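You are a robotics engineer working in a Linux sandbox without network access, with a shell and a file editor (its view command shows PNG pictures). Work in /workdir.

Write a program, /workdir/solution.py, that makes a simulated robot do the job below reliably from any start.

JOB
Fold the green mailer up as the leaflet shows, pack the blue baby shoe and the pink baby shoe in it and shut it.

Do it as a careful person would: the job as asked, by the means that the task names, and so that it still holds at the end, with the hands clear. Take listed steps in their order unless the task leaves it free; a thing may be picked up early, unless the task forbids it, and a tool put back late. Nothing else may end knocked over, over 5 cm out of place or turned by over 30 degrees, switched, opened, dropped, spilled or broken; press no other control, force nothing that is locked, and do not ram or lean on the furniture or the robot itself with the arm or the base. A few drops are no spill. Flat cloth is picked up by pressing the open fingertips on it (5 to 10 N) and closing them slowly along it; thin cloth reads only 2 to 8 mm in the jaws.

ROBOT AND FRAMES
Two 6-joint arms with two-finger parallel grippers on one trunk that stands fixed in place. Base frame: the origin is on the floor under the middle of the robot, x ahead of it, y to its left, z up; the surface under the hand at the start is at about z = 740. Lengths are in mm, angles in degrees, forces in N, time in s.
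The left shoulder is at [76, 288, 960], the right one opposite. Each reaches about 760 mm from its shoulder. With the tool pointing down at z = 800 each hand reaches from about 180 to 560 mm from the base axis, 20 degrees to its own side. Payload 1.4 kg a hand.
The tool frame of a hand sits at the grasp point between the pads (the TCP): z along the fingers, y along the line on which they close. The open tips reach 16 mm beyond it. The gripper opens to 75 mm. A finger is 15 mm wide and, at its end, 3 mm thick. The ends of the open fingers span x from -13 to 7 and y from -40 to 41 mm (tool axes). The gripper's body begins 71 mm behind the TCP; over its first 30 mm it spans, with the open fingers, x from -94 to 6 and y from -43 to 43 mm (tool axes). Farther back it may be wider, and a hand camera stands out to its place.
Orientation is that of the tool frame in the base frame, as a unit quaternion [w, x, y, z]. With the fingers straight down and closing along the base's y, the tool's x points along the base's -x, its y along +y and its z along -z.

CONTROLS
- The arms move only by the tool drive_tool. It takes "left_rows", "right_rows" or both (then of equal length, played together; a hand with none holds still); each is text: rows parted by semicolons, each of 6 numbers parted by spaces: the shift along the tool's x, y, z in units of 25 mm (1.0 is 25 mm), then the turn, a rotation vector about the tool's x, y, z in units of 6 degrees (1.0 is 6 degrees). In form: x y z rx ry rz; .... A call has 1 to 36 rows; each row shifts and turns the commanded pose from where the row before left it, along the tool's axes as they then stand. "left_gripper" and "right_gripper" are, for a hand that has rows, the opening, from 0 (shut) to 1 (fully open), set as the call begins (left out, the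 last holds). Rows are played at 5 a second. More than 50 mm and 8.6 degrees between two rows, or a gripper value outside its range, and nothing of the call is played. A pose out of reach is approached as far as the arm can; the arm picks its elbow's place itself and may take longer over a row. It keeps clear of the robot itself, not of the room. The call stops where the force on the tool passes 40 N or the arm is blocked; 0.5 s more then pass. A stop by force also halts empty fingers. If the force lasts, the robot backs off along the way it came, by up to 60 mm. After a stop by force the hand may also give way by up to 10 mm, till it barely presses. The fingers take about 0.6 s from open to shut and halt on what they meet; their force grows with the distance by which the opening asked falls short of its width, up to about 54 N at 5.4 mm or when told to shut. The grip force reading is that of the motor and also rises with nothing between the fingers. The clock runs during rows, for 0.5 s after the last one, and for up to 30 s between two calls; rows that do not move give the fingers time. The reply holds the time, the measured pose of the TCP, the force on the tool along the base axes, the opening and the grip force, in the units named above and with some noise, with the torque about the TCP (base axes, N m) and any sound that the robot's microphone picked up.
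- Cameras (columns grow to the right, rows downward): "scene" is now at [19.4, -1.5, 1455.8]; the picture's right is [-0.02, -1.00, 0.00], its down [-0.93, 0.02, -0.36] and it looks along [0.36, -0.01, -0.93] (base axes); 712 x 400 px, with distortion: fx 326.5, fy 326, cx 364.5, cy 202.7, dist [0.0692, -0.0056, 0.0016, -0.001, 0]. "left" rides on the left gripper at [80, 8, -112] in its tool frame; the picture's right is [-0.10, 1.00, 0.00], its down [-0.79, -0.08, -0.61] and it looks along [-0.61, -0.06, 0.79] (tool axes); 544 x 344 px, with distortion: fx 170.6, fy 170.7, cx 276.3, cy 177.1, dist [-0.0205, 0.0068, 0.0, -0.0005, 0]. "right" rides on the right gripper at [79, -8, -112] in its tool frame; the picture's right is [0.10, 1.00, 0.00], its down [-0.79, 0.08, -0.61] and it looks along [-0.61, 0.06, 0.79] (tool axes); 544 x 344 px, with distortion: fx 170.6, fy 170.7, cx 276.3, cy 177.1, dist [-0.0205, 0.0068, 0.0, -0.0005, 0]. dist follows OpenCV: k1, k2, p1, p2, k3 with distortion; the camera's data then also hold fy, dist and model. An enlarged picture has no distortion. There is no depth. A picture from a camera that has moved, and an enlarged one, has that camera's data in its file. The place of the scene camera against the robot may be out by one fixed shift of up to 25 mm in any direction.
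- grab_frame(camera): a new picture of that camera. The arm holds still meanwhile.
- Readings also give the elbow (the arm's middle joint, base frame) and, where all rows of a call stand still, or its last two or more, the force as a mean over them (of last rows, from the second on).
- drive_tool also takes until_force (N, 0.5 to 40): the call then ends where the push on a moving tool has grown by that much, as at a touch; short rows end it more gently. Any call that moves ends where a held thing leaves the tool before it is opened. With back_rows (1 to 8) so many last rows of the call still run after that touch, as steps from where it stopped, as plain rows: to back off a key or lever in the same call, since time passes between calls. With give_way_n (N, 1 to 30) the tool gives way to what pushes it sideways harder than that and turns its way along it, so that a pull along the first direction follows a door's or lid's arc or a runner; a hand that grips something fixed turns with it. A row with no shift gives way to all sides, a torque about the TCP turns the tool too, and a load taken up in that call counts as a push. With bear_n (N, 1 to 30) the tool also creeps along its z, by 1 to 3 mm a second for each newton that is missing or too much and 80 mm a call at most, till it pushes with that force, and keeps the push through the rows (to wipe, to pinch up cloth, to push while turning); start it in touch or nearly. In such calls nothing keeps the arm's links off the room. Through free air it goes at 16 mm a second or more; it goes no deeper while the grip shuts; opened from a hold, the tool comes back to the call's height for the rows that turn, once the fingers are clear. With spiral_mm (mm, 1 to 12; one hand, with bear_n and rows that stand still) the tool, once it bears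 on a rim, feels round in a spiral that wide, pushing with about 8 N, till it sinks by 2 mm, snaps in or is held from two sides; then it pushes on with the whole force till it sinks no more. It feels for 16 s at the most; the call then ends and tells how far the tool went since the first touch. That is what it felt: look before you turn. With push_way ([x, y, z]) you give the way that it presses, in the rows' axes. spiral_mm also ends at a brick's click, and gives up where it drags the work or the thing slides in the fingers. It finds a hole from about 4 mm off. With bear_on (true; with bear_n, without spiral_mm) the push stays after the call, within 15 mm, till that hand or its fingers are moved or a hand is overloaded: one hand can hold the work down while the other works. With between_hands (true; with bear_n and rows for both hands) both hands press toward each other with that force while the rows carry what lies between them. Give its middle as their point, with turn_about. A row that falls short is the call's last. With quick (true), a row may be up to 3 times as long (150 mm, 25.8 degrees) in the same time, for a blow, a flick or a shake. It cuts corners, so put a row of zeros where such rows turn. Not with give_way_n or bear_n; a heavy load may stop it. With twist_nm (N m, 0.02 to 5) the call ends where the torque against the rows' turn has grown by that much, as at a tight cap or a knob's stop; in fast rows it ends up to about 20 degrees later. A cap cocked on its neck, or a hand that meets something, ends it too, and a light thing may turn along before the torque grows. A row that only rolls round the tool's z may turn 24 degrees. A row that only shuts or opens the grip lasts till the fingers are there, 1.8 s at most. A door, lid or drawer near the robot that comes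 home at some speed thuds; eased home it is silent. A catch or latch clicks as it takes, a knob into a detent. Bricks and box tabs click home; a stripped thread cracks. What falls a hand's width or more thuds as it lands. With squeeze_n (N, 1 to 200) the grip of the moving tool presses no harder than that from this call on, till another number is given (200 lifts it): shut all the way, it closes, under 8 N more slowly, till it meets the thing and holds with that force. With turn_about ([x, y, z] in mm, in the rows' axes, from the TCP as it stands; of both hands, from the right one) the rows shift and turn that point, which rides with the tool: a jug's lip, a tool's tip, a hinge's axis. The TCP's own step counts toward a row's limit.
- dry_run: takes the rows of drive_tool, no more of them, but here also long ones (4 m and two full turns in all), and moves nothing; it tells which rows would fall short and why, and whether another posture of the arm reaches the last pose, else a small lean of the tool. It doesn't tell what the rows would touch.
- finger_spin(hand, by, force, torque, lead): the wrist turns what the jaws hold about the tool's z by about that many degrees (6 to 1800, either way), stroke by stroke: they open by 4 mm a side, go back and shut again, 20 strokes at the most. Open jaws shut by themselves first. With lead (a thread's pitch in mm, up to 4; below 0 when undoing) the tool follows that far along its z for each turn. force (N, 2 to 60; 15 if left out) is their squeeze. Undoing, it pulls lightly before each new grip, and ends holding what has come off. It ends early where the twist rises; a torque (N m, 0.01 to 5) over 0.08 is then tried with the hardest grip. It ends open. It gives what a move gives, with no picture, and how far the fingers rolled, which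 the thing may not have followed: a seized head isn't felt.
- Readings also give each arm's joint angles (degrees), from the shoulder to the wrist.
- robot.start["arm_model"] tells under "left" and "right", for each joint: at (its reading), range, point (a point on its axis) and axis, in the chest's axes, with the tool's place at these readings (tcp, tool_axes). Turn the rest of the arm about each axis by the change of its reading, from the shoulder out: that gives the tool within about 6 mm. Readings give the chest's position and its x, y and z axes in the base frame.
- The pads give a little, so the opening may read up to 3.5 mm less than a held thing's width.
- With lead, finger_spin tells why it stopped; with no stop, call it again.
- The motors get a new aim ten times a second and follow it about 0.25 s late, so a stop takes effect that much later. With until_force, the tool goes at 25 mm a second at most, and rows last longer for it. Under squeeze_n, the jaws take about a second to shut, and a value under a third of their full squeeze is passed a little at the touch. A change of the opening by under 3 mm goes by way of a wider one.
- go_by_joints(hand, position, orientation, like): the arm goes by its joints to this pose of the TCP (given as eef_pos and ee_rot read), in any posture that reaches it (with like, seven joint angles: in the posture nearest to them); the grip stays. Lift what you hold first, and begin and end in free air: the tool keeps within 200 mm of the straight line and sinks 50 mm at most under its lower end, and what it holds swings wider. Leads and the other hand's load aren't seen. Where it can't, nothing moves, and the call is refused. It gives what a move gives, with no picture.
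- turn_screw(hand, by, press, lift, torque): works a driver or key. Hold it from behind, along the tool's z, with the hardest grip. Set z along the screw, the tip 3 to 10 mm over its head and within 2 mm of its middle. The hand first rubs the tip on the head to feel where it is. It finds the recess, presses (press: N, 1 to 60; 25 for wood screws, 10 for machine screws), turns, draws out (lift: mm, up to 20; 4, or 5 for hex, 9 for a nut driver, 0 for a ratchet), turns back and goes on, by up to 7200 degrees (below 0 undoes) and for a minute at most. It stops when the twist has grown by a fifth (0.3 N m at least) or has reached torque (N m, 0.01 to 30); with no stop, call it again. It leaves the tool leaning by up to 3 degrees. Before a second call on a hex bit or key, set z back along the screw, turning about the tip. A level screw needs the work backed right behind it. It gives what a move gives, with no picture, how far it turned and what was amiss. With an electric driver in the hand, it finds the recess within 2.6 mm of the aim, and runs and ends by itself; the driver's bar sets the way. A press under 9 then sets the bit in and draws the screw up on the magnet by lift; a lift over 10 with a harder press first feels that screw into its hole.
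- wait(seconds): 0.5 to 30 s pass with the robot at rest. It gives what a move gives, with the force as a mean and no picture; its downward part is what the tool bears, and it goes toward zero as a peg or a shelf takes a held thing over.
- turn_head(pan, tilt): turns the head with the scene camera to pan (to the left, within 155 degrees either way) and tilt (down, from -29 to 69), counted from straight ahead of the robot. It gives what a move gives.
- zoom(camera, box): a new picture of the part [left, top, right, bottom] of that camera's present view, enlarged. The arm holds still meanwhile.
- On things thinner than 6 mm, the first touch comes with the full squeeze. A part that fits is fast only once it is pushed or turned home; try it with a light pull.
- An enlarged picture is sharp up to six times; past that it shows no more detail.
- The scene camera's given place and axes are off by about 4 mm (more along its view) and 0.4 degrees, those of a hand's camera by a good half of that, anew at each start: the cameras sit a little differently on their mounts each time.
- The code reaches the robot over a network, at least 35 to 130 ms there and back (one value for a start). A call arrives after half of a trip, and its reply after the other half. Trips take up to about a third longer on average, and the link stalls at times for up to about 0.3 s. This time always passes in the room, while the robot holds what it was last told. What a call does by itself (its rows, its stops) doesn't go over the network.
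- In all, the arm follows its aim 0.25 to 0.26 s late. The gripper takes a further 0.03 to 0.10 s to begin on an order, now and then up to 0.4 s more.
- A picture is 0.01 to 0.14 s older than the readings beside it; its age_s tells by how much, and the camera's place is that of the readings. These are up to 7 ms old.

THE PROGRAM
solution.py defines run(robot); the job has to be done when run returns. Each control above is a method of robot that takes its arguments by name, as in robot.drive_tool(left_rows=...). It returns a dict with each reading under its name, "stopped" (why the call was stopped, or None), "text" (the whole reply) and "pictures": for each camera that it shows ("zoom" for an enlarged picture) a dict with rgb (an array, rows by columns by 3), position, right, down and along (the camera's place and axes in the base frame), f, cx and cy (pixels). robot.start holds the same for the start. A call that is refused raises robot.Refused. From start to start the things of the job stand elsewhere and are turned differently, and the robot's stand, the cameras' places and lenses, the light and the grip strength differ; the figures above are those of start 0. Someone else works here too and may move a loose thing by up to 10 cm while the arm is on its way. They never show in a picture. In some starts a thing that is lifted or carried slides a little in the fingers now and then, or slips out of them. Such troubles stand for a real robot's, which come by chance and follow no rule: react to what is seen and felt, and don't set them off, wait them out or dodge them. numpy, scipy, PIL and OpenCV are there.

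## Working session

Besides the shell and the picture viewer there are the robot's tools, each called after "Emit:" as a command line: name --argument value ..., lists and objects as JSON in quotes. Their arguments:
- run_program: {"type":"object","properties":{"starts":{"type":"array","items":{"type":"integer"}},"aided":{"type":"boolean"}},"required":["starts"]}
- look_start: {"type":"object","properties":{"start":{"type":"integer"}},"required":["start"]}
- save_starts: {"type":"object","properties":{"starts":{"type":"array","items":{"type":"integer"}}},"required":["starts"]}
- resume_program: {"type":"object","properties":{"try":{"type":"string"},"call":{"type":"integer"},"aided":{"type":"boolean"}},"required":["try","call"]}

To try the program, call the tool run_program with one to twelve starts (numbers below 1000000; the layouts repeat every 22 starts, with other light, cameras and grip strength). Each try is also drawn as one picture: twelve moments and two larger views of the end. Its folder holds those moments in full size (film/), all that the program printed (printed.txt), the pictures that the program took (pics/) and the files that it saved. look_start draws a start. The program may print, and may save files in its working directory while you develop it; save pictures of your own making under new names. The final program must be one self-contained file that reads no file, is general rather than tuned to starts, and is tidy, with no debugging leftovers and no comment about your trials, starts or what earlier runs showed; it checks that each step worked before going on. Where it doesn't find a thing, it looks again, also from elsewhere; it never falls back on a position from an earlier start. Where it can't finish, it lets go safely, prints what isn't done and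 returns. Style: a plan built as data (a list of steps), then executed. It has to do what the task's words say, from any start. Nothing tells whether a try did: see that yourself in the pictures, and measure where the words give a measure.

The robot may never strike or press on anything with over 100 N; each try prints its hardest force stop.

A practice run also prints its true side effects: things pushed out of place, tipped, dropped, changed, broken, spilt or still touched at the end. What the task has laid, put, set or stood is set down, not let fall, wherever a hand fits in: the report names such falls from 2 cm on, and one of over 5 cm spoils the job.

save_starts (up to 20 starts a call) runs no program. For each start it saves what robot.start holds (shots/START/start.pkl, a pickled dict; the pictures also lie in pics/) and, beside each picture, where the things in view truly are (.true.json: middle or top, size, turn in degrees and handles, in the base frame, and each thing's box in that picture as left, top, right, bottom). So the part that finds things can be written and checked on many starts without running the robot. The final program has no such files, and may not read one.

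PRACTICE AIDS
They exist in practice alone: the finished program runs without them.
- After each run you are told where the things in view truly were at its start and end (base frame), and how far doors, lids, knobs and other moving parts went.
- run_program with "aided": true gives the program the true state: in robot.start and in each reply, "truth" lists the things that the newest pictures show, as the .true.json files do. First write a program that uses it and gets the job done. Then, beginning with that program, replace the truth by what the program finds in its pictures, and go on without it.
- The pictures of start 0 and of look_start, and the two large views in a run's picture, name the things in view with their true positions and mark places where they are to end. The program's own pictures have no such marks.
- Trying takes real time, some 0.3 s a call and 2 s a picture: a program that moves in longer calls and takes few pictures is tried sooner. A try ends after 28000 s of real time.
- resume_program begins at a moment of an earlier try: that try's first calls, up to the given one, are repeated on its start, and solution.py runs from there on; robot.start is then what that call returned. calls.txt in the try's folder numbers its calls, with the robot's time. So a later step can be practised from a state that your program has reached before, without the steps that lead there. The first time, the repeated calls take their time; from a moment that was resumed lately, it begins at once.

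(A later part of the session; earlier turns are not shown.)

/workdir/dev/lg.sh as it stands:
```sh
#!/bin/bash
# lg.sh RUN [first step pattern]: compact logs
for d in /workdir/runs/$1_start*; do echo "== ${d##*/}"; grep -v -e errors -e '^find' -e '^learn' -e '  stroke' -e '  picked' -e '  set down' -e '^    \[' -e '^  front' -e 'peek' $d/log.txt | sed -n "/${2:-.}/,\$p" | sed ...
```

Emit:
run_program --starts '[24,25,27,31,36,39,26,22]' --aided true

```text
start 24: the program ran to its end; ended at 924 s after 371 calls; force stops 0; side effects: none; picture: runs/083_start24/film.png
truly, at the start (base frame, mm): green mailer middle [507.0, 203.0, 741.0], turned 171.0 degrees; blue baby shoe middle [492.0, 495.0, 768.0], turned 13.0 degrees; green mailer inside top [506.0, 199.0, 743.0], turned 171.0 degrees; pink baby shoe middle [348.0, -257.0, 768.0], turned -145.0 degrees; green mailer right lid wing middle [372.0, 22.0, 741.0], turned to 0.0 degrees (shut 90.0, open 0.0); green mailer right back ear middle [379.0, 123.0, 741.0], turned to 0.0 degrees (shut 90.0, open 0.0); green mailer tuck flap middle [460.0, -88.0, 741.0], turned to -0.0 degrees (shut 90.0, open 0.0); green mailer lid middle [475.0, 6.0, 741.0], turned to -0.0 degrees (shut 90.0, open 0.0); green mailer back wall middle [491.0, 104.0, 741.0], turned to -0.0 degrees (shut 90.0, open 0.0); green mailer right inner wall middle [305.0, 235.0, 741.0], turned to 0.0 degrees (shut 90.0, open 0.0); green mailer right wall top middle [344.0, 229.0, 741.0], turned to 0.0 degrees (shut 90.0, open 0.0); green mailer right outer wall middle [384.0, 223.0, 741.0], turned to 0.0 degrees (shut 90.0, open 0.0); green mailer left lid wing middle [579.0, -11.0, 741.0], turned to 0.0 degrees (shut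 90.0, open 0.0); green mailer right front ear middle [410.0, 319.0, 741.0], turned to -0.0 degrees (shut 90.0, open 0.0); green mailer left back ear middle [604.0, 87.0, 741.0], turned to 0.0 degrees (shut 90.0, open 0.0)
truly, at the end (base frame, mm): green mailer middle [487.0, 7.0, 742.0], turned -74.0 degrees; blue baby shoe middle [422.0, 476.0, 768.0], turned -1.0 degrees; green mailer inside top [491.0, 8.0, 743.0], turned -74.0 degrees; pink baby shoe middle [493.0, -350.0, 768.0], turned -180.0 degrees; yellow duster middle [405.0, -500.0, 757.0]; green mailer left inner wall middle [431.0, 202.0, 751.0], turned to 13.7 degrees (shut 90.0, open 0.0); green mailer left wall top middle [441.0, 166.0, 742.0], turned to 1.2 degrees (shut 90.0, open 0.0); green mailer right front ear middle [427.0, -113.0, 776.0], turned to -61.6 degrees (shut 90.0, open 0.0); green mailer left lid wing middle [528.0, 126.0, 877.0], turned to 20.6 degrees (shut 90.0, open 0.0); green mailer right inner wall middle [543.0, -188.0, 751.0], turned to 14.5 degrees (shut 90.0, open 0.0); green mailer left outer wall middle [452.0, 127.0, 741.0], turned to -0.0 degrees (shut 90.0, open 0.0); green mailer left front ear middle [429.0, 77.0, 778.0], turned to 93.5 degrees (shut 90.0, open 0.0); green mailer right wall top middle [533.0, -151.0, 742.0], turned to 0.5 degrees (shut 90.0, open 0.0)
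truly, parts that move: green mailer right lid wing turns from 90 (shut) to 0 (open) degrees: 0 at the start, 0 to 0.2 on the way, 0.1 at the end; green mailer right back ear turns from 90 (shut) to 0 (open) degrees: 0 at the start, -16.2 to 157.6 on the way, 91 at the end; green mailer tuck flap turns from 90 (shut) to 0 (open) degrees: -0 at the start, -0 to 0.2 on the way, 0.1 at the end; green mailer lid turns from 90 (shut) to 0 (open) degrees: -0 at the start, -0 to 5.7 on the way, 0.3 at the end; green mailer back wall turns from 90 (shut) to 0 (open) degrees: -0 at the start, -0.1 to 143.5 on the way, 82.2 at the end; green mailer right inner wall turns from 90 (shut) to 0 (open) degrees: 0 at the start, -0.1 to 39.1 on the way, 14.5 at the end; green mailer right wall top turns from 90 (shut) to 0 (open) degrees: 0 at the start, -0.1 to 12.1 on the way, 0.5 at the end; green mailer right outer wall turns from 90 (shut) to 0 (open) degrees: 0 at the start, -0.2 to 0.5 on the way, 0.3 at the end
Trouble in the step 'lift the edge of the front flap': it measures front 7 degrees.
Trouble in the step 'fold the left front ear in': it measures left front ear 9 degrees.
Trouble in the step 'stand the back wall upright': the right hand cannot reach [ 523. -225.  865.].
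Trouble in the step 'stand the back wall upright': the right hand cannot reach [ 502. -244.  872.].
Trouble in the step 'stand the back wall upright': the right hand cannot reach [ 502. -244.  872.].
gave up at 13

start 25: the program ran to its end; ended at 743 s after 321 calls; force stops 0; side effects: none; picture: runs/083_start25/film.png
truly, at the start (base frame, mm): green mailer middle [488.0, -71.0, 741.0], turned 53.0 degrees; blue baby shoe middle [442.0, 264.0, 768.0], turned -112.0 degrees; green mailer inside top [484.0, -68.0, 743.0], turned 53.0 degrees; pink baby shoe middle [348.0, -352.0, 768.0], turned -164.0 degrees; green mailer left inner wall middle [365.0, -234.0, 741.0], turned to 0.0 degrees (shut 90.0, open 0.0); green mailer left wall top middle [389.0, -203.0, 741.0], turned to 0.0 degrees (shut 90.0, open 0.0); green mailer tuck flap middle [252.0, 106.0, 741.0], turned to -0.0 degrees (shut 90.0, open 0.0); green mailer lid middle [328.0, 49.0, 741.0], turned to -0.0 degrees (shut 90.0, open 0.0); green mailer left lid wing middle [265.0, -35.0, 741.0], turned to 0.0 degrees (shut 90.0, open 0.0); green mailer left outer wall middle [413.0, -171.0, 741.0], turned to 0.0 degrees (shut 90.0, open 0.0); green mailer left back ear middle [340.0, -102.0, 741.0], turned to 0.0 degrees (shut 90.0, open 0.0); green mailer right lid wing middle [390.0, 133.0, 741.0], turned to 0.0 degrees (shut 90.0, open 0.0); green mailer back wall middle [407.0, -10.0, 741.0], turned to -0.0 degrees (shut 90.0, open 0.0); green mailer left front ear middle [499.0, -221.0, 741.0], turned to -0.0 degrees (shut 90.0, open 0.0); green mailer right back ear middle [476.0, 80.0, 741.0], turned to 0.0 degrees (shut 90.0, open 0.0); green mailer front wall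 middle [568.0, -131.0, 741.0], turned to 0.0 degrees (shut 90.0, open 0.0)
truly, at the end (base frame, mm): green mailer middle [398.0, 19.0, 742.0], turned -92.0 degrees; blue baby shoe middle [467.0, 368.0, 768.0], turned 180.0 degrees; green mailer inside top [402.0, 19.0, 743.0], turned -92.0 degrees; pink baby shoe middle [348.0, -383.0, 768.0], turned -180.0 degrees; yellow duster middle [405.0, -650.0, 757.0]; green mailer left inner wall middle [404.0, 222.0, 751.0], turned to 15.2 degrees (shut 90.0, open 0.0); green mailer right inner wall middle [392.0, -183.0, 751.0], turned to 14.2 degrees (shut 90.0, open 0.0); green mailer left front ear middle [332.0, 135.0, 776.0], turned to -7.8 degrees (shut 90.0, open 0.0); green mailer left wall top middle [403.0, 184.0, 742.0], turned to -0.2 degrees (shut 90.0, open 0.0); green mailer right wall top middle [394.0, -145.0, 742.0], turned to 1.3 degrees (shut 90.0, open 0.0); green mailer right front ear middle [324.0, -92.0, 776.0], turned to -10.7 degrees (shut 90.0, open 0.0); green mailer left outer wall middle [402.0, 144.0, 742.0], turned to 0.0 degrees (shut 90.0, open 0.0); green mailer right outer wall middle [395.0, -106.0, 742.0], turned to -0.0 degrees (shut 90.0, open 0.0); green mailer left back ear middle [475.0, 113.0, 785.0], turned to 68.7 degrees (shut 90.0, open 0.0)
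truly, parts that move: green mailer left inner wall turns from 90 (shut) to 0 (open) degrees: 0 at the start, 0 to 40.7 on the way, 15.2 at the end; green mailer left wall top turns from 90 (shut) to 0 (open) degrees: 0 at the start, -0.2 to 12.5 on the way, -0.2 at the end; green mailer tuck flap turns from 90 (shut) to 0 (open) degrees: -0 at the start, -0 to 0.2 on the way, 0.1 at the end; green mailer lid turns from 90 (shut) to 0 (open) degrees: -0 at the start, -0.2 to 6.6 on the way, -0.2 at the end; green mailer left lid wing turns from 90 (shut) to 0 (open) degrees: 0 at the start, 0 to 42.7 on the way, 19.4 at the end; green mailer left outer wall turns from 90 (shut) to 0 (open) degrees: 0 at the start, -0.1 to 0.3 on the way, 0 at the end; green mailer left back ear turns from 90 (shut) to 0 (open) degrees: 0 at the start, -17.9 to 118 on the way, 68.7 at the end; green mailer right lid wing turns from 90 (shut) to 0 (open) degrees: 0 at the start, 0 to 0.2 on the way, 0.1 at the end
Trouble in the step 'lift the edge of the front flap': it measures front 6 degrees.
Trouble in the step 'fold the left back ear in': it measures left back ear 69 degrees.
Trouble in the step 'fold the left back ear in': it measures left back ear 69 degrees.
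Trouble in the step 'fold the left back ear in': it measures left back ear 69 degrees.
gave up at 11

start 27: the program ran to its end; ended at 720 s after 315 calls; force stops 0; side effects: none; picture: runs/083_start27/film.png
truly, at the start (base frame, mm): green mailer middle [385.0, 57.0, 741.0], turned -5.0 degrees; blue baby shoe middle [322.0, 467.0, 768.0], turned -162.0 degrees; green mailer inside top [385.0, 61.0, 743.0], turned -5.0 degrees; pink baby shoe middle [368.0, -302.0, 768.0], turned -19.0 degrees; green mailer left front ear middle [263.0, -32.0, 741.0], turned to -0.0 degrees (shut 90.0, open 0.0); green mailer front wall middle [376.0, -42.0, 741.0], turned to 0.0 degrees (shut 90.0, open 0.0); green mailer left outer wall middle [260.0, 68.0, 741.0], turned to -0.0 degrees (shut 90.0, open 0.0); green mailer left wall top middle [220.0, 72.0, 741.0], turned to 0.0 degrees (shut 90.0, open 0.0); green mailer left inner wall middle [181.0, 75.0, 741.0], turned to 0.0 degrees (shut 90.0, open 0.0); green mailer left back ear middle [280.0, 166.0, 741.0], turned to 0.0 degrees (shut 90.0, open 0.0); green mailer left lid wing middle [298.0, 265.0, 741.0], turned to 0.0 degrees (shut 90.0, open 0.0); green mailer back wall middle [393.0, 158.0, 741.0], turned to -0.0 degrees (shut 90.0, open 0.0); green mailer lid middle [402.0, 256.0, 741.0], turned to -0.0 degrees (shut 90.0, open 0.0); green mailer right front ear middle [490.0, -51.0, 741.0], turned to -0.0 degrees (shut 90.0, open 0.0); green mailer right outer wall middle [509.0, 47.0, 741.0], turned to 0.0 degrees (shut 90.0, open 0.0); green mailer tuck flap middle [410.0, 351.0, 741.0], turned to -0.0 degrees (shut 90.0, open 0.0)
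truly, at the end (base frame, mm): green mailer middle [382.0, 72.0, 742.0], turned -90.0 degrees; blue baby shoe middle [322.0, 467.0, 768.0], turned -162.0 degrees; green mailer inside top [386.0, 72.0, 743.0], turned -90.0 degrees; pink baby shoe middle [367.0, -319.0, 768.0], turned -1.0 degrees; yellow duster middle [305.0, -550.0, 757.0]; green mailer left inner wall middle [382.0, 275.0, 751.0], turned to 14.9 degrees (shut 90.0, open 0.0); green mailer left front ear middle [312.0, 186.0, 776.0], turned to -9.0 degrees (shut 90.0, open 0.0); green mailer left wall top middle [382.0, 237.0, 742.0], turned to -0.1 degrees (shut 90.0, open 0.0); green mailer left outer wall middle [382.0, 197.0, 742.0], turned to 0.0 degrees (shut 90.0, open 0.0); leaflet middle [616.0, -377.0, 873.0], turned -101.0 degrees; green mailer left back ear middle [460.0, 169.0, 783.0], turned to 66.6 degrees (shut 90.0, open 0.0); green mailer right inner wall middle [382.0, -131.0, 751.0], turned to 13.8 degrees (shut 90.0, open 0.0); green mailer left lid wing middle [553.0, 175.0, 826.0], turned to 18.3 degrees (shut 90.0, open 0.0); green mailer front wall middle [316.0, 72.0, 778.0], turned to 87.7 degrees (shut 90.0, open 0.0); green mailer right wall top middle [382.0, -93.0, 742.0], turned to 1.3 degrees (shut 90.0, open 0.0)
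truly, parts that move: green mailer left front ear turns from 90 (shut) to 0 (open) degrees: -0 at the start, -27.7 to 0.2 on the way, -9 at the end; green mailer front wall turns from 90 (shut) to 0 (open) degrees: 0 at the start, 0 to 147.9 on the way, 87.7 at the end; green mailer left outer wall turns from 90 (shut) to 0 (open) degrees: -0 at the start, -0.1 to 0.3 on the way, 0 at the end; green mailer left wall top turns from 90 (shut) to 0 (open) degrees: 0 at the start, -0.1 to 12.8 on the way, -0.1 at the end; green mailer left inner wall turns from 90 (shut) to 0 (open) degrees: 0 at the start, 0 to 40.4 on the way, 14.9 at the end; green mailer left back ear turns from 90 (shut) to 0 (open) degrees: 0 at the start, -18.3 to 114.6 on the way, 66.6 at the end; green mailer left lid wing turns from 90 (shut) to 0 (open) degrees: 0 at the start, 0 to 37.5 on the way, 18.3 at the end; green mailer back wall turns from 90 (shut) to 0 (open) degrees: -0 at the start, -0 to 144.3 on the way, 34.8 at the end
Trouble in the step 'lift the edge of the front flap': it measures front 1 degrees.
Trouble in the step 'lift the edge of the front flap': it measures front 3 degrees.
Trouble in the step 'fold the left back ear in': it measures left back ear 67 degrees.
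Trouble in the step 'fold the left back ear in': it measures left back ear 67 degrees.
Trouble in the step 'fold the left back ear in': it measures left back ear 67 degrees.
gave up at 11

start 31: the program ran to its end; ended at 861 s after 343 calls; force stops 1, the hardest at 44 N; side effects: none; picture: runs/083_start31/film.png
truly, at the start (base frame, mm): green mailer middle [436.0, 136.0, 741.0], turned -122.0 degrees; blue baby shoe middle [297.0, 466.0, 768.0], turned -146.0 degrees; green mailer inside top [440.0, 134.0, 743.0], turned -122.0 degrees; pink baby shoe middle [372.0, -291.0, 768.0], turned 63.0 degrees; green mailer right inner wall middle [330.0, -38.0, 741.0], turned to 0.0 degrees (shut 90.0, open 0.0); green mailer right wall top middle [350.0, -4.0, 741.0], turned to 0.0 degrees (shut 90.0, open 0.0); green mailer right outer wall middle [371.0, 30.0, 741.0], turned to 0.0 degrees (shut 90.0, open 0.0); green mailer right front ear middle [292.0, 91.0, 741.0], turned to -0.0 degrees (shut 90.0, open 0.0); green mailer right back ear middle [461.0, -13.0, 741.0], turned to 0.0 degrees (shut 90.0, open 0.0); green mailer front wall middle [351.0, 189.0, 741.0], turned to 0.0 degrees (shut 90.0, open 0.0); green mailer left front ear middle [412.0, 285.0, 741.0], turned to -0.0 degrees (shut 90.0, open 0.0); green mailer right lid wing middle [552.0, -58.0, 741.0], turned to 0.0 degrees (shut 90.0, open 0.0); green mailer back wall middle [522.0, 83.0, 741.0], turned to -0.0 degrees (shut 90.0, open 0.0); green mailer left outer wall middle [502.0, 243.0, 741.0], turned to 0.0 degrees (shut 90.0, open 0.0); green mailer left wall top middle [523.0, 277.0, 741.0], turned to 0.0 degrees (shut 90.0, open 0.0); green mailer left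 inner wall middle [543.0, 310.0, 741.0], turned to 0.0 degrees (shut 90.0, open 0.0)
truly, at the end (base frame, mm): green mailer middle [455.0, 84.0, 742.0], turned -73.0 degrees; blue baby shoe middle [297.0, 466.0, 768.0], turned -146.0 degrees; green mailer inside top [459.0, 86.0, 743.0], turned -73.0 degrees; pink baby shoe middle [382.0, -301.0, 768.0], turned -2.0 degrees; green mailer right inner wall middle [514.0, -109.0, 755.0], turned to 15.8 degrees (shut 90.0, open 0.0); green mailer right wall top middle [503.0, -73.0, 744.0], turned to 1.4 degrees (shut 90.0, open 0.0); green mailer right lid wing middle [565.0, 8.0, 876.0], turned to 0.1 degrees (shut 90.0, open 0.0); green mailer right outer wall middle [491.0, -35.0, 743.0], turned to 1.4 degrees (shut 90.0, open 0.0); green mailer right front ear middle [389.0, -28.0, 774.0], turned to -83.0 degrees (shut 90.0, open 0.0); green mailer right back ear middle [518.0, 15.0, 780.0], turned to 89.4 degrees (shut 90.0, open 0.0); leaflet middle [687.0, -312.0, 873.0], turned -83.0 degrees; green mailer lid middle [534.0, 108.0, 876.0], turned to 0.5 degrees (shut 90.0, open 0.0); green mailer front wall middle [391.0, 65.0, 778.0], turned to 84.4 degrees (shut 90.0, open 0.0); green mailer tuck flap middle [546.0, 112.0, 970.0], turned to 0.0 degrees (shut 90.0, open 0.0); green mailer back wall middle [521.0, 105.0, 778.0], turned to 82.0 degrees (shut 90.0, open 0.0); green mailer left inner wall middle [396.0, 278.0, 753.0], turned to 16.0 degrees (shut 90.0, open 0.0)
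truly, parts that move: green mailer right inner wall turns from 90 (shut) to 0 (open) degrees: 0 at the start, 0 to 37 on the way, 15.8 at the end; green mailer right wall top turns from 90 (shut) to 0 (open) degrees: 0 at the start, -0.2 to 13.3 on the way, 1.4 at the end; green mailer right outer wall turns from 90 (shut) to 0 (open) degrees: 0 at the start, -0.1 to 2.7 on the way, 1.4 at the end; green mailer right front ear turns from 90 (shut) to 0 (open) degrees: -0 at the start, -140 to 0.7 on the way, -83 at the end; green mailer right back ear turns from 90 (shut) to 0 (open) degrees: 0 at the start, -17.4 to 151.8 on the way, 89.4 at the end; green mailer front wall turns from 90 (shut) to 0 (open) degrees: 0 at the start, 0 to 147.6 on the way, 84.4 at the end; green mailer left front ear turns from 90 (shut) to 0 (open) degrees: -0 at the start, -26.5 to 160.7 on the way, 95.9 at the end; green mailer right lid wing turns from 90 (shut) to 0 (open) degrees: 0 at the start, 0 to 0.2 on the way, 0.1 at the end
Trouble in the step 'lift the edge of the front flap': it measures front 5 degrees.
Trouble in the step 'fold the left front ear in': a move was cut short (stopped in row 26 (left hand): the force on the tool passed its limit at 44 N (the readings are from after the stop); the commanded pose is now the measured one).
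Trouble in the step 'stand the back wall upright': a move was cut short (right hand out of reach, approached as far as the arm can: row 7 (row 7: joint 4 at its end (1 is at the shoulder); short by 7.0 mm and 1.0 degrees)).
Trouble in the step 'stand the back wall upright': a move was cut short (right hand out of reach, approached as far as the arm can: row 2 (row 2: joint 4 at its end (1 is at the shoulder); short by 6.0 mm and 2.0 degrees)).
Trouble in the step 'stand the back wall upright': a move was cut short (right hand out of reach, approached as far as the arm can: row 2 (row 2: joint 4 at its end (1 is at the shoulder); short by 10.0 mm and 3.0 degrees)).
gave up at 13

start 36: the program ran to its end; ended at 1556 s after 689 calls; force stops 1, the hardest at 40 N; side effects: none; picture: runs/083_start36/film.png
truly, at the start (base frame, mm): green mailer middle [502.0, -160.0, 741.0], turned 19.0 degrees; blue baby shoe middle [343.0, 278.0, 768.0], turned -44.0 degrees; green mailer inside top [500.0, -156.0, 743.0], turned 19.0 degrees; pink baby shoe middle [305.0, -538.0, 768.0], turned -23.0 degrees; green mailer left lid wing middle [337.0, -6.0, 741.0], turned to 0.0 degrees (shut 90.0, open 0.0); yellow duster middle [355.0, -700.0, 757.0]; green mailer tuck flap middle [405.0, 118.0, 741.0], turned to -0.0 degrees (shut 90.0, open 0.0); green mailer left back ear middle [362.0, -104.0, 741.0], turned to 0.0 degrees (shut 90.0, open 0.0); green mailer lid middle [436.0, 28.0, 741.0], turned to -0.0 degrees (shut 90.0, open 0.0); green mailer back wall middle [469.0, -65.0, 741.0], turned to -0.0 degrees (shut 90.0, open 0.0); green mailer left wall top middle [346.0, -214.0, 741.0], turned to 0.0 degrees (shut 90.0, open 0.0); green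 mailer left outer wall middle [384.0, -201.0, 741.0], turned to 0.0 degrees (shut 90.0, open 0.0); green mailer left inner wall middle [309.0, -227.0, 741.0], turned to 0.0 degrees (shut 90.0, open 0.0); green mailer right lid wing middle [535.0, 63.0, 741.0], turned to 0.0 degrees (shut 90.0, open 0.0); green mailer right back ear middle [577.0, -29.0, 741.0], turned to 0.0 degrees (shut 90.0, open 0.0); green mailer left front ear middle [427.0, -291.0, 741.0], turned to -0.0 degrees (shut 90.0, open 0.0)
truly, at the end (base frame, mm): green mailer middle [440.0, -6.0, 741.0], turned -99.0 degrees; blue baby shoe middle [527.0, 314.0, 768.0], turned 0.0 degrees; green mailer inside top [444.0, -7.0, 743.0], turned -99.0 degrees; pink baby shoe middle [475.0, -8.0, 771.0], turned 73.0 degrees; green mailer left wall top middle [453.0, 78.0, 815.0], turned to 77.1 degrees (shut 90.0, open 0.0); green mailer left lid wing middle [495.0, 69.0, 879.0], turned to 78.7 degrees (shut 90.0, open 0.0); green mailer left outer wall middle [453.0, 81.0, 778.0], turned to 89.7 degrees (shut 90.0, open 0.0); green mailer left front ear middle [414.0, 84.0, 780.0], turned to 89.6 degrees (shut 90.0, open 0.0); green mailer left inner wall middle [452.0, 74.0, 780.0], turned to 102.2 degrees (shut 90.0, open 0.0); green mailer left back ear middle [489.0, 72.0, 778.0], turned to 89.6 degrees (shut 90.0, open 0.0); green mailer lid middle [509.0, -17.0, 877.0], turned to -1.0 degrees (shut 90.0, open 0.0); green mailer front wall middle [373.0, 4.0, 777.0], turned to 83.9 degrees (shut 90.0, open 0.0); green mailer tuck flap middle [513.0, -17.0, 972.0], turned to 0.1 degrees (shut 90.0, open 0.0); green mailer back wall middle [505.0, -16.0, 778.0], turned to 88.1 degrees (shut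 90.0, open 0.0); yellow duster middle [355.0, -700.0, 757.0]; green mailer right wall top middle [427.0, -90.0, 815.0], turned to 76.0 degrees (shut 90.0, open 0.0)
truly, parts that move: green mailer left lid wing turns from 90 (shut) to 0 (open) degrees: 0 at the start, -11.4 to 136.2 on the way, 78.7 at the end; green mailer tuck flap turns from 90 (shut) to 0 (open) degrees: -0 at the start, -0.1 to 0.2 on the way, 0.1 at the end; green mailer left back ear turns from 90 (shut) to 0 (open) degrees: 0 at the start, -14.8 to 150.8 on the way, 89.6 at the end; green mailer lid turns from 90 (shut) to 0 (open) degrees: -0 at the start, -6.6 to 12.4 on the way, -1 at the end; green mailer back wall turns from 90 (shut) to 0 (open) degrees: -0 at the start, -0.1 to 143.2 on the way, 88.1 at the end; green mailer left wall top turns from 90 (shut) to 0 (open) degrees: 0 at the start, -0.1 to 80.2 on the way, 77.1 at the end; green mailer left outer wall turns from 90 (shut) to 0 (open) degrees: 0 at the start, -0.5 to 90.6 on the way, 89.7 at the end; green mailer left inner wall turns from 90 (shut) to 0 (open) degrees: 0 at the start, 0 to 136.5 on the way, 102.2 at the end
Trouble in the step 'lift the edge of the front flap': it measures front 5 degrees.
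Trouble in the step 'fold the left front ear in': it measures left front ear 15 degrees.
Trouble in the step 'fold the right front ear in': it measures right front ear 15 degrees.
Trouble in the step 'fold the left wall over the ears until it clicks': a move was cut short (stopped in row 4 (left hand): the force on the tool passed its limit at 40 N (the readings are from after the stop); the commanded pose is now the measured one).
Trouble in the step 'pack the blue shoe': the fingers shut beside the blue shoe.
Trouble in the step 'pack the blue shoe': the left hand cannot reach [518. 317. 773.].
Trouble in the step 'pack the blue shoe': the left hand cannot reach [512. 317. 773.].
gave up at 15
Trouble in the step 'fold the right wing': it measures right wing 25 degrees.
Trouble in the step 'fold the tuck': the left hand cannot reach [460. 211. 862.].
Trouble in the step 'fold the tuck': the left hand cannot reach [460. 211. 862.].
Trouble in the step 'fold the tuck': the left hand cannot reach [460. 211. 862.].
gave up at 19
Trouble in the step 'shut the lid': the left hand cannot reach [460. 211. 862.].
Trouble in the step 'shut the lid': the left hand cannot reach [460. 211. 862.].
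Trouble in the step 'shut the lid': the left hand cannot reach [460. 211. 862.].
gave up at 20

start 39: the program ran to its end; ended at 763 s after 322 calls; force stops 0; side effects: none; picture: runs/083_start39/film.png
truly, at the start (base frame, mm): green mailer middle [486.0, 44.0, 741.0], turned 129.0 degrees; blue baby shoe middle [528.0, 386.0, 768.0], turned -147.0 degrees; green mailer inside top [483.0, 41.0, 743.0], turned 129.0 degrees; pink baby shoe middle [592.0, -239.0, 768.0], turned 32.0 degrees; green mailer right wall top middle [383.0, 172.0, 741.0], turned to 0.0 degrees (shut 90.0, open 0.0); green mailer right inner wall middle [358.0, 203.0, 741.0], turned to 0.0 degrees (shut 90.0, open 0.0); green mailer right outer wall middle [408.0, 141.0, 741.0], turned to 0.0 degrees (shut 90.0, open 0.0); green mailer right back ear middle [338.0, 70.0, 741.0], turned to 0.0 degrees (shut 90.0, open 0.0); green mailer right front ear middle [492.0, 195.0, 741.0], turned to -0.0 degrees (shut 90.0, open 0.0); green mailer right lid wing middle [265.0, -1.0, 741.0], turned to 0.0 degrees (shut 90.0, open 0.0); green mailer back wall middle [408.0, -19.0, 741.0], turned to -0.0 degrees (shut 90.0, open 0.0); green mailer front wall middle [564.0, 107.0, 741.0], turned to 0.0 degrees (shut 90.0, open 0.0); yellow duster middle [455.0, -500.0, 757.0]; green mailer lid middle [331.0, -82.0, 741.0], turned to -0.0 degrees (shut 90.0, open 0.0); green mailer left back ear middle [481.0, -107.0, 741.0], turned to 0.0 degrees (shut 90.0, open 0.0); green mailer left outer wall middle [565.0, -53.0, 741.0], turned to -0.0 degrees (shut 90.0, open 0.0)
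truly, at the end (base frame, mm): green mailer middle [410.0, 2.0, 742.0], turned -94.0 degrees; blue baby shoe middle [479.0, 380.0, 768.0], turned 179.0 degrees; green mailer inside top [414.0, 2.0, 743.0], turned -94.0 degrees; pink baby shoe middle [479.0, -337.0, 768.0], turned 0.0 degrees; yellow duster middle [455.0, -500.0, 757.0]; green mailer right inner wall middle [396.0, -200.0, 751.0], turned to 14.0 degrees (shut 90.0, open 0.0); green mailer left inner wall middle [424.0, 204.0, 752.0], turned to 17.9 degrees (shut 90.0, open 0.0); green mailer left wall top middle [421.0, 166.0, 742.0], turned to -0.4 degrees (shut 90.0, open 0.0); green mailer right wall top middle [399.0, -163.0, 742.0], turned to 1.2 degrees (shut 90.0, open 0.0); green mailer left front ear middle [364.0, 110.0, 781.0], turned to 45.8 degrees (shut 90.0, open 0.0); green mailer right front ear middle [324.0, -106.0, 774.0], turned to -9.9 degrees (shut 90.0, open 0.0); green mailer left outer wall middle [418.0, 127.0, 742.0], turned to 0.0 degrees (shut 90.0, open 0.0); green mailer right outer wall middle [401.0, -123.0, 741.0], turned to -0.0 degrees (shut 90.0, open 0.0)
truly, parts that move: green mailer right wall top turns from 90 (shut) to 0 (open) degrees: 0 at the start, -0.1 to 12.6 on the way, 1.2 at the end; green mailer right inner wall turns from 90 (shut) to 0 (open) degrees: 0 at the start, 0 to 38.4 on the way, 14 at the end; green mailer right outer wall turns from 90 (shut) to 0 (open) degrees: 0 at the start, -0.1 to 0.3 on the way, -0 at the end; green mailer right back ear turns from 90 (shut) to 0 (open) degrees: 0 at the start, -15.4 to 0.2 on the way, -1.6 at the end; green mailer right front ear turns from 90 (shut) to 0 (open) degrees: -0 at the start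, -23.6 to 0.5 on the way, -9.9 at the end; green mailer right lid wing turns from 90 (shut) to 0 (open) degrees: 0 at the start, 0 to 0.2 on the way, 0.1 at the end; green mailer back wall turns from 90 (shut) to 0 (open) degrees: -0 at the start, -0.1 to 143.4 on the way, 41 at the end; green mailer front wall turns from 90 (shut) to 0 (open) degrees: 0 at the start, -0.1 to 146.6 on the way, 74.3 at the end
Trouble in the step 'lift the edge of the left inner flap': it measures left inner 5 degrees.
Trouble in the step 'fold the left front ear in': it measures left front ear 43 degrees.
Trouble in the step 'stand the back wall upright': it measures back 43 degrees.
Trouble in the step 'stand the back wall upright': it measures back 43 degrees.
gave up at 11

start 26: the program ran to its end; ended at 946 s after 404 calls; force stops 1, the hardest at 42 N; side effects: none; picture: runs/083_start26/film.png
truly, at the start (base frame, mm): green mailer middle [342.0, -60.0, 741.0], turned -54.0 degrees; blue baby shoe middle [546.0, 338.0, 768.0], turned 73.0 degrees; green mailer inside top [346.0, -57.0, 743.0], turned -54.0 degrees; pink baby shoe middle [312.0, -332.0, 768.0], turned -64.0 degrees; green mailer front wall middle [261.0, -119.0, 741.0], turned to 0.0 degrees (shut 90.0, open 0.0); green mailer right front ear middle [329.0, -210.0, 741.0], turned to -0.0 degrees (shut 90.0, open 0.0); green mailer right outer wall middle [416.0, -161.0, 741.0], turned to -0.0 degrees (shut 90.0, open 0.0); green mailer right wall top middle [440.0, -193.0, 741.0], turned to 0.0 degrees (shut 90.0, open 0.0); green mailer left front ear middle [195.0, -26.0, 741.0], turned to -0.0 degrees (shut 90.0, open 0.0); green mailer right inner wall middle [463.0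, -225.0, 741.0], turned to 0.0 degrees (shut 90.0, open 0.0); green mailer back wall middle [424.0, 0.0, 741.0], turned to -0.0 degrees (shut 90.0, open 0.0); green mailer right back ear middle [490.0, -93.0, 741.0], turned to 0.0 degrees (shut 90.0, open 0.0); green mailer left outer wall middle [269.0, 41.0, 741.0], turned to 0.0 degrees (shut 90.0, open 0.0); green mailer left wall top middle [245.0, 74.0, 741.0], turned to 0.0 degrees (shut 90.0, open 0.0); green mailer left back ear middle [356.0, 91.0, 741.0], turned to 0.0 degrees (shut 90.0, open 0.0); green mailer left inner wall middle [222.0, 105.0, 741.0], turned to 0.0 degrees (shut 90.0, open 0.0)
truly, at the end (base frame, mm): green mailer middle [395.0, 35.0, 741.0], turned -98.0 degrees; blue baby shoe middle [469.0, 397.0, 768.0], turned 178.0 degrees; green mailer inside top [398.0, 35.0, 743.0], turned -98.0 degrees; pink baby shoe middle [313.0, -338.0, 768.0], turned -1.0 degrees; yellow duster middle [355.0, -550.0, 757.0]; green mailer left inner wall middle [424.0, 236.0, 751.0], turned to 14.6 degrees (shut 90.0, open 0.0); green mailer left wall top middle [419.0, 198.0, 742.0], turned to 1.0 degrees (shut 90.0, open 0.0); green mailer left front ear middle [366.0, 123.0, 781.0], turned to 94.1 degrees (shut 90.0, open 0.0); green mailer right inner wall middle [365.0, -165.0, 750.0], turned to 14.2 degrees (shut 90.0, open 0.0); green mailer left lid wing middle [477.0, 127.0, 878.0], turned to 19.6 degrees (shut 90.0, open 0.0); green mailer left outer wall middle [413.0, 159.0, 741.0], turned to -0.0 degrees (shut 90.0, open 0.0); leaflet middle [639.0, -423.0, 873.0], turned -83.0 degrees; green mailer left back ear middle [446.0, 115.0, 779.0], turned to 87.0 degrees (shut 90.0, open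 0.0); green mailer right wall top middle [370.0, -128.0, 742.0], turned to 0.1 degrees (shut 90.0, open 0.0); green mailer right lid wing middle [455.0, -79.0, 877.0], turned to 0.1 degrees (shut 90.0, open 0.0); green mailer front wall middle [325.0, 46.0, 777.0], turned to 80.7 degrees (shut 90.0, open 0.0)
truly, parts that move: green mailer front wall turns from 90 (shut) to 0 (open) degrees: 0 at the start, 0 to 147.2 on the way, 80.7 at the end; green mailer right front ear turns from 90 (shut) to 0 (open) degrees: -0 at the start, -25.4 to 0.1 on the way, -10.9 at the end; green mailer right outer wall turns from 90 (shut) to 0 (open) degrees: -0 at the start, -0.1 to 0.1 on the way, -0 at the end; green mailer right wall top turns from 90 (shut) to 0 (open) degrees: 0 at the start, -0.3 to 13 on the way, 0.1 at the end; green mailer left front ear turns from 90 (shut) to 0 (open) degrees: -0 at the start, -25.4 to 157.9 on the way, 94.1 at the end; green mailer right inner wall turns from 90 (shut) to 0 (open) degrees: 0 at the start, 0 to 38.8 on the way, 14.2 at the end; green mailer back wall turns from 90 (shut) to 0 (open) degrees: -0 at the start, -0 to 143.9 on the way, 84.4 at the end; green mailer right back ear turns from 90 (shut) to 0 (open) degrees: 0 at the start, -17.4 to 147.9 on the way, 86.7 at the end
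Trouble in the step 'lift the edge of the front flap': it measures front 4 degrees.
Trouble in the step 'fold the left front ear in': a move was cut short (left hand out of reach, approached as far as the arm can: row 6 (row 6: the arm would meet the robot's body; short by 21.0 mm and 0.0 degrees)).
Trouble in the step 'fold the left front ear in': a move was cut short (stopped in row 26 (left hand): the force on the tool passed its limit at 42 N (the readings are from after the stop); the commanded pose is now the measured one).
Trouble in the step 'fold the right front ear in': a move was cut short (right hand out of reach, approached as far as the arm can: row 1 (row 1: the arm would meet the robot's body; short by 6.0 mm and 0.0 degrees)).
Trouble in the step 'fold the right front ear in': a move was cut short (right hand out of reach, approached as far as the arm can: row 5 (row 5: the arm would meet the robot's body; short by 21.0 mm and 0.0 degrees)).
Trouble in the step 'fold the right front ear in': a move was cut short (right hand out of reach, approached as far as the arm can: row 5 (row 5: the arm would meet the robot's body; short by 20.0 mm and 0.0 degrees)).
gave up at 12

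start 22: the program ran to its end; ended at 670 s after 280 calls; force stops 0; side effects: none; picture: runs/083_start22/film.png
truly, at the start (base frame, mm): green mailer middle [287.0, -49.0, 741.0], turned -98.0 degrees; blue baby shoe middle [279.0, 275.0, 768.0], turned -154.0 degrees; green mailer inside top [291.0, -50.0, 743.0], turned -98.0 degrees; pink baby shoe middle [393.0, -482.0, 768.0], turned -59.0 degrees; green mailer right back ear middle [369.0, -176.0, 741.0], turned to 0.0 degrees (shut 90.0, open 0.0); green mailer right wall top middle [263.0, -212.0, 741.0], turned to 0.0 degrees (shut 90.0, open 0.0); green mailer right outer wall middle [269.0, -173.0, 741.0], turned to 0.0 degrees (shut 90.0, open 0.0); green mailer right inner wall middle [258.0, -251.0, 741.0], turned to 0.0 degrees (shut 90.0, open 0.0); green mailer right lid wing middle [470.0, -181.0, 741.0], turned to 0.0 degrees (shut 90.0, open 0.0); green mailer back wall middle [387.0, -63.0, 741.0], turned to -0.0 degrees (shut 90.0, open 0.0); green mailer right front ear middle [173.0, -148.0, 741.0], turned to -0.0 degrees (shut 90.0, open 0.0); green mailer lid middle [484.0, -77.0, 741.0], turned to -0.0 degrees (shut 90.0, open 0.0); green mailer front wall middle [188.0, -35.0, 741.0], turned to 0.0 degrees (shut 90.0, open 0.0); green mailer left back ear middle [401.0, 49.0, 741.0], turned to 0.0 degrees (shut 90.0, open 0.0); green mailer tuck flap middle [578.0, -91.0, 741.0], turned to -0.0 degrees (shut 90.0, open 0.0); green mailer left inner wall middle [316.0, 153.0, 741.0], turned to 0.0 degrees (shut 90.0, open 0.0)
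truly, at the end (base frame, mm): green mailer middle [405.0, 19.0, 742.0], turned -92.0 degrees; blue baby shoe middle [265.0, 373.0, 768.0], turned -180.0 degrees; green mailer inside top [409.0, 19.0, 743.0], turned -92.0 degrees; pink baby shoe middle [393.0, -482.0, 768.0], turned -59.0 degrees; yellow duster middle [305.0, -650.0, 757.0]; green mailer left inner wall middle [411.0, 222.0, 750.0], turned to 13.6 degrees (shut 90.0, open 0.0); green mailer right inner wall middle [400.0, -184.0, 751.0], turned to 13.7 degrees (shut 90.0, open 0.0); green mailer left front ear middle [339.0, 134.0, 776.0], turned to -7.7 degrees (shut 90.0, open 0.0); green mailer left wall top middle [410.0, 184.0, 742.0], turned to -0.2 degrees (shut 90.0, open 0.0); green mailer right wall top middle [401.0, -146.0, 742.0], turned to 1.2 degrees (shut 90.0, open 0.0); green mailer right front ear middle [331.0, -92.0, 776.0], turned to -10.2 degrees (shut 90.0, open 0.0); leaflet middle [654.0, -379.0, 873.0], turned -107.0 degrees; green mailer left outer wall middle [409.0, 144.0, 742.0], turned to 0.0 degrees (shut 90.0, open 0.0); green mailer right outer wall middle [402.0, -106.0, 742.0], turned to -0.0 degrees (shut 90.0, open 0.0)
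truly, parts that move: green mailer right back ear turns from 90 (shut) to 0 (open) degrees: 0 at the start, -18.9 to 0.2 on the way, -4.5 at the end; green mailer right wall top turns from 90 (shut) to 0 (open) degrees: 0 at the start, -0.1 to 13.3 on the way, 1.2 at the end; green mailer right outer wall turns from 90 (shut) to 0 (open) degrees: 0 at the start, -0.1 to 0.1 on the way, -0 at the end; green mailer right inner wall turns from 90 (shut) to 0 (open) degrees: 0 at the start, 0 to 37.7 on the way, 13.7 at the end; green mailer right lid wing turns from 90 (shut) to 0 (open) degrees: 0 at the start, 0 to 0.2 on the way, 0.1 at the end; green mailer back wall turns from 90 (shut) to 0 (open) degrees: -0 at the start, -0 to 144.5 on the way, 46.4 at the end; green mailer right front ear turns from 90 (shut) to 0 (open) degrees: -0 at the start, -24.1 to 0.2 on the way, -10.2 at the end; green mailer lid turns from 90 (shut) to 0 (open) degrees: -0 at the start, -0.3 to 6.2 on the way, -0.3 at the end
Trouble in the step 'lift the edge of the front flap': it measures front 6 degrees.
Trouble in the step 'fold the left back ear in': it measures left back ear 72 degrees.
Trouble in the step 'fold the left back ear in': it measures left back ear 71 degrees.
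Trouble in the step 'fold the left back ear in': it measures left back ear 71 degrees.
gave up at 11
```

```bash
cd /workdir/dev; ./lg.sh 083 "fold the front wall up" 150 | sed -E 's/ d\([-0-9,]*\)//; s/ \[\]//; s/\[.[a-z_]*:[^]]*\]//' | grep -v "^  *FAILED \(shut\|fold tuck\)" | head -100
```

```text
== 083_start22
fold front wall up [247 492s] 410,12,-91 fro=87/87 RFear=-9/-10 LFear=-9/-10
 FAILED fold left back ear in :: it measures left back ear 72 degrees [253 528s] 411,12,-91 bac=57/56 RBear=-7/-5 LBear=72/0
stand back wall upright [258 556s] 410,12,-91 bac=82/81
 FAILED fold left back ear in :: it measures left back ear 71 degrees [264 589s] 411,12,-91 bac=51/50
stand back wall upright [269 615s] 412,12,-91 bac=75/74
 FAILED fold left back ear in :: it measures left back ear 71 degrees [275 652s] 412,12,-92 bac=47/46 LFear=-7/-8
== 083_start24
fold front wall up [281 575s] 390,-1,270 fro=87/87 RFear=-6/-11 LFear=-10/-11
fold left back ear in [287 612s] 390,-1,270 bac=64/63 LBear=85/0
stand back wall upright [292 637s] 390,-1,270 bac=84/84
 FAILED fold left front ear in :: it measures left front ear 9 degrees [298 671s] 413,-19,262 LFear=9/8
fold left front ear in [305 707s] 413,-18,262 fro=82/80 LFear=94/8
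fold right back ear in [319 761s] 412,-10,262 fro=87/88 bac=68/67 RFear=-5/-8 RBear=100/-4 LFear=94/94 LBear=85/85
stand back wall upright [332 798s] 412,-10,262 bac=84/84 RBear=100/91
fold right front ear in [345 846s] 480,2,286 RFear=94/-62 RBear=94/91
 FAILED stand back wall upright :: right hand cannot reach [ 523. -225. 865.] ['take_hold:1071', 'withdraw:1067', 'travel:472', 'move:388', 'g:1728', 
 FAILED stand back wall upright :: right hand cannot reach [ 502. -244. 872.] ['take_hold:1071', 'withdraw:1067', 'travel:472', 'move:388', 'g:1728', 
 FAILED stand back wall upright :: right hand cannot reach [ 502. -244. 872.] ['take_hold:1071', 'withdraw:1067', 'travel:472', 'move:388', 'g:1728', 
== 083_start25
fold front wall up [288 565s] 400,15,-91 fro=87/87 RFear=-9/-11 LFear=-9/-11
 FAILED fold left back ear in :: it measures left back ear 69 degrees [294 602s] 401,15,-91 bac=51/50 LBear=69/0
stand back wall upright [299 628s] 401,15,-91 bac=75/74
 FAILED fold left back ear in :: it measures left back ear 69 degrees [305 665s] 402,15,-92 bac=44/43 LFear=-6/-8
stand back wall upright [310 687s] 402,16,-92 bac=68/66
 FAILED fold left back ear in :: it measures left back ear 69 degrees [316 721s] 402,15,-92 bac=41/40 RBear=-5/-3
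== 083_start26
fold front wall up [274 539s] 370,61,-90 fro=87/87 RFear=-9/-11 LFear=-10/-11
fold left back ear in [280 576s] 370,61,-90 bac=69/68 LFear=-7/-8 LBear=88/0
stand back wall upright [285 602s] 370,61,-90 bac=85/84
 FAILED fold left front ear in :: (left hand out of reach: row 6 (row 6: arm would meet robot's body; short by 21.0 mm an ['turn_ear:1287', 'travel:47
 FAILED fold left front ear in :: (stopped in row 26 (left hand): force on tool passed its limit at 42 N (the readings are from after stop); comman ['
fold left front ear in [325 722s] 395,46,-99 fro=82/81 LFear=94/12
fold right back ear in [338 773s] 395,46,-99 bac=65/65 RBear=97/-6 LFear=94/94
stand back wall upright [352 813s] 395,46,-99 bac=85/84 RBear=97/87
 FAILED fold right front ear in :: (right hand out of reach: row 1 (row 1: arm would meet robot's body; short by 6.0 mm an ['turn_ear:1288', 'move:388
 FAILED fold right front ear in :: (right hand out of reach: row 5 (row 5: arm would meet robot's body; short by 21.0 mm a ['turn_ear:1287', 'travel:4
 FAILED fold right front ear in :: (right hand out of reach: row 5 (row 5: arm would meet robot's body; short by 20.0 mm a ['turn_ear:1287', 'travel:4
== 083_start27
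fold front wall up [282 546s] 369,74,-89 fro=87/88 RFear=-10/-12 LFear=-10/-12
 FAILED fold left back ear in :: it measures left back ear 67 degrees [288 582s] 371,74,-89 bac=48/45 lid=-6/-0 RBear=-7/-4 LFear=-7/-9 
stand back wall upright [293 605s] 371,73,-90 bac=70/69 lid=-2/-0
 FAILED fold left back ear in :: it measures left back ear 67 degrees [299 640s] 372,73,-90 bac=39/38
stand back wall upright [304 664s] 372,74,-90 bac=61/60
 FAILED fold left back ear in :: it measures left back ear 67 degrees [310 697s] 373,73,-90 bac=36/35
== 083_start31
fold front wall up [239 498s] 387,81,-91 fro=87/88 RFear=-8/-12 LFear=-11/-12
fold left back ear in [245 535s] 386,81,-91 bac=75/74 LBear=88/0
stand back wall upright [250 560s] 387,81,-91 bac=85/84
 FAILED fold left front ear in :: (stopped in row 26 (left hand): force on tool passed its limit at 44 N (the readings are from after stop); comman ['
fold left front ear in [273 640s] 399,67,-95 fro=82/82 LFear=94/35
fold right back ear in [287 694s] 399,67,-95 bac=66/65 RBear=97/-6 LFear=94/96 Lwin=25/20
stand back wall upright [300 731s] 399,68,-95 bac=84/84 RBear=97/90
fold right front ear in [314 781s] 461,78,-72 fro=85/84 RFear=91/-83 RBear=91/90 Lwin=19/20
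 FAILED stand back wall upright :: (right hand out of reach: row 7 (row 7: joint 4 at its end (1 is at shoulder); short by 7.0 ['take_hold:1071', 'wit
 FAILED stand back wall upright :: (right hand out of reach: row 2 (row 2: joint 4 at its end (1 is at shoulder); short by 6.0 ['take_hold:1071', 'wit
 FAILED stand back wall upright :: (right hand out of reach: row 2 (row 2: joint 4 at its end (1 is at shoulder); short by 10. ['take_hold:1071', 'wit
== 083_start36
fold front wall up [271 549s] 369,12,-91 fro=89/88 RFear=-11/-12 LFear=-12/-12
fold left back ear in [277 586s] 368,12,-91 bac=67/67 LFear=-8/-9 LBear=88/-1
stand back wall upright [282 608s] 369,12,-91 bac=84/83
 FAILED fold left front ear in :: it measures left front ear 15 degrees [288 644s] 391,-5,-98 LFear=15/15
fold left front ear in [295 679s] 390,-4,-98 fro=84/83 LFear=88/15
fold right back ear in [309 730s] 390,2,-98 fro=87/85 bac=66/66 RFear=-7/-9 RBear=100/-1 LFear=88/92 LBear=88/88 Lwin=24/20
stand back wall upright [322 767s] 390,3,-99 bac=83/84 RBear=100/88
 FAILED fold right front ear in :: it measures right front ear 15 degrees [335 815s] 410,16,-93 fro=87/88 RFear=15/16
fold right front ear in [342 854s] 410,15,-93 fro=85/82 RFear=91/16 Lwin=21/20
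stand back wall upright [355 891s] 408,9,-92 RFear=91/91
fold right wall over ears [404 978s] 409,9,-92 RBear=90/90 Rout=89/90 Rtop=90/78 Rinn=82/100
lay left wing back [419 1026s] 410,8,-92 lid=-4/-1 Lwin=-4/20
 FAILED fold left wall over ears until it clicks :: (stopped in row 4 (left hand): force on tool passed its limit at 40 N (the readings are from after
fold left wall over ears u [487 1162s] 424,4,-94 Lout=89/90 Ltop=90/79 Linn=90/100
 FAILED pack blue shoe :: fingers shut beside blue shoe  [501 1202s] 424,4,-94
 FAILED pack blue shoe :: left hand cannot reach [518. 317. 773.] ['pack:1470', 'bring_beside:1463', 'travel:472', 'move:388', 'g:1728', 'move_togethe
 FAILED pack blue shoe :: left hand cannot reach [512. 317. 773.] ['pack:1470', 'bring_beside:1463', 'travel:472', 'move:388', 'g:1728', 'move_togethe
pack pink shoe [594 1335s] 421,4,-94
fold left wing [615 1382s] 426,-0,-97 tilt1 Lwin=82/81
 FAILED fold right wing :: it measures right wing 25 degrees [637 1436s] 421,0,-99 bac=84/88 lid=6/1 Rwin=25/19 Rtop=90/73 Rinn=82/106
fold right wing [648 1469s] 420,1,-100 lid=18/12 Rwin=101/22 Rtop=90/76 Rinn=82/103 Lwin=110/78
== 083_start39
fold front wall up [283 561s] 398,17,269 fro=87/87 RFear=-8/-10 LFear=-8/-10
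fold left back ear in [289 597s] 399,16,268 bac=59/59 LBear=72/0
stand back wall upright [294 620s] 399,17,268 bac=84/83
 FAILED fold left front ear in :: it measures left front ear 43 degrees [300 655s] 410,-1,266 LFear=43/42 Linn=21/18
fold left back ear in [307 693s] 407,1,267 fro=72/70 bac=22/22 LFear=43/46 Lwin=24/19
 FAILED stand back wall upright :: it measures back 43 degrees [312 721s] 407,2,267 fro=77/74 bac=43/42
 FAILED stand back wall upright :: it measures back 43 degrees [317 744s] 407,3,267
```

```bash
cd /workdir/dev; D=../runs/083_start36; cut -c1-150 $D/lid.txt; grep -A8 "lay the left" $D/log.txt | cut -c1-210; grep -E "picked|set down|FAILED pack" $D/log.txt | cut -c1-120; grep -E "^(43[5-9]|44[0-9]) " $D/trace.txt | cut -c1-110 | tail -8
```

```text
606 fold_wing {'Lwin': 8, 'bac': 84} [443.0, -5.0] -95.0
608 fold_wing {'Lwin': 136, 'lid': -7} [444.0, -5.0] -95.0
611 fold_wing {'Lwin': 81} [445.0, -6.0] -96.0
613 fold_wing {'Lwin': 81, 'bac': 84} [445.0, -6.0] -96.0
628 fold_wing {'Lwin': 80, 'lid': 1, 'bac': 84, 'Rwin': 1} [439.0, -8.0] -97.0
630 fold_wing {'Lwin': 80, 'tuc': 0, 'lid': 11, 'Rwin': 37} [446.0, -4.0] -95.0
633 fold_wing {'Lwin': 80, 'lid': 6, 'Rwin': 28} [439.0, -6.0] -99.0
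635 fold_wing {'Lwin': 80, 'lid': 1, 'bac': 88, 'Rwin': 19} [439.0, -6.0] -99.0
639 fold_wing {'Lwin': 80, 'lid': 1, 'bac': 88, 'Rwin': 19} [440.0, -6.0] -99.0
641 fold_wing {'Lwin': 80, 'lid': 9, 'bac': 88, 'Rwin': 39} [445.0, -4.0] -96.0
644 fold_wing {'Lwin': 79, 'lid': 12, 'Rwin': 26} [439.0, -5.0] -100.0
646 fold_wing {'Lwin': 78, 'lid': 12, 'bac': 88, 'Rwin': 22} [439.0, -5.0] -100.0
lay the left wing back [419 1026s] 410,8,-92 d(-19,7,-0) lid=-4/-1 Lwin=-4/20
  FAILED fold the left wall over the ears until it clicks :: a move was cut short (stopped in row 4 (left hand): the force on the tool passed its limit at 40 N (the readings are from after the stop); the comman
    [434]  l aim [249.4  24.5   4.7] err [0. 0. 0.] F [-0.9 -2.   0.5] w0
    [434]  r aim [ 84.4 -12.9  47. ] err [-0.4  2.4  0.3] F [ 0.7 -2.   5. ] w9
    peek  [435 1064s] 410,8,-92 d(-20,7,0)
    peek raised [463 1132s] 421,7,-93 d(-21,7,-0) lid=-1/-0 Rtop=90/75 LBear=88/92 Lwin=-3/-2 Lout=0/90 Ltop=0/15 Linn=14/77
    peek seat [472 1143s] 421,7,-93 d(-21,8,-0) Ltop=0/10 Linn=14/136
    peek seated True w9 [484 1157s] 421,7,-93 d(-22,10,1) LFear=88/90 Ltop=0/80 Linn=14/100
fold the left wall over the ears u [487 1162s] 424,4,-94 d(-19,7,-0) Lout=89/90 Ltop=90/79 Linn=90/100
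  picked [322.6 281.4 740. ] 317 [343.0, 278.0, 768.0]
  set down [432. 344. 848.]
  FAILED pack the blue shoe :: the fingers shut beside the blue shoe ['pack:1469', 'g:1728'] [501 1202s] 424,4,-94 d(-16
  picked [517.7 316.7 740. ] 0 [538.0, 312.0, 768.0]
  FAILED pack the blue shoe :: the left hand cannot reach [518. 317. 773.] ['pack:1470', 'bring_beside:1463', 'travel:47
  set down [501.2 316.2 846.6]
  picked [512.1 316.9 740. ] 1 [532.0, 313.0, 768.0]
  FAILED pack the blue shoe :: the left hand cannot reach [512. 317. 773.] ['pack:1470', 'bring_beside:1463', 'travel:47
  set down [495.6 316.4 849.6]
  picked [ 285.1 -519.5  740. ] 337 [305.0, -538.0, 768.0]
  set down [422.7  -8.6 844.6]
441 1075.7 clear_hands>park | l [427.2 -154.8  210. ] e[-0.   3.  -0.3] F[-2.  -0.8 -1.5] w0 q[-27  13  92  80
443 1095.3 withdraw | l [230. -20. 125.] e[4.1 -4.2 -2.5] F[-0.5 -3.  -0.3] w0 q[-6  45  72  76  56 -14] | r [
444 1098.0 take_hold>withdraw | l [230. -20. 125.] e[2.1 -2.5 -1.9] F[-0.3 -2.1  0.1] w0 q[-6  45  72  75  55 
445 1101.0 take_hold>clamp | l [230. -20. 125.] e[2.1 -2.3 -2. ] F[-1.1 -2.   0.6] w0 q[-6  45  72  75  55 -14
446 1102.1 clamp>settle | l [230. -20. 125.] e[2.1 -2.3 -2. ] F[-0.1 -3.   0.4] w0 q[-6  45  72  75  55 -14] |
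447 1103.1 clamp>settle | l [230. -20. 125.] e[2.1 -2.2 -2. ] F[-1.4 -2.1  1. ] w0 q[-6  45  71  75  55 -14] |
448 1104.8 take_hold>clamp | l [230. -20. 125.] e[2.1 -2.2 -2. ] F[-0.7 -1.7  0.4] w0 q[-6  45  71  75  55 -14
449 1105.8 clamp>settle | l [230. -20. 125.] e[2.1 -2.2 -2. ] F[-0.1 -2.6 -0.1] w0 q[-6  45  71  75  55 -14] |
```

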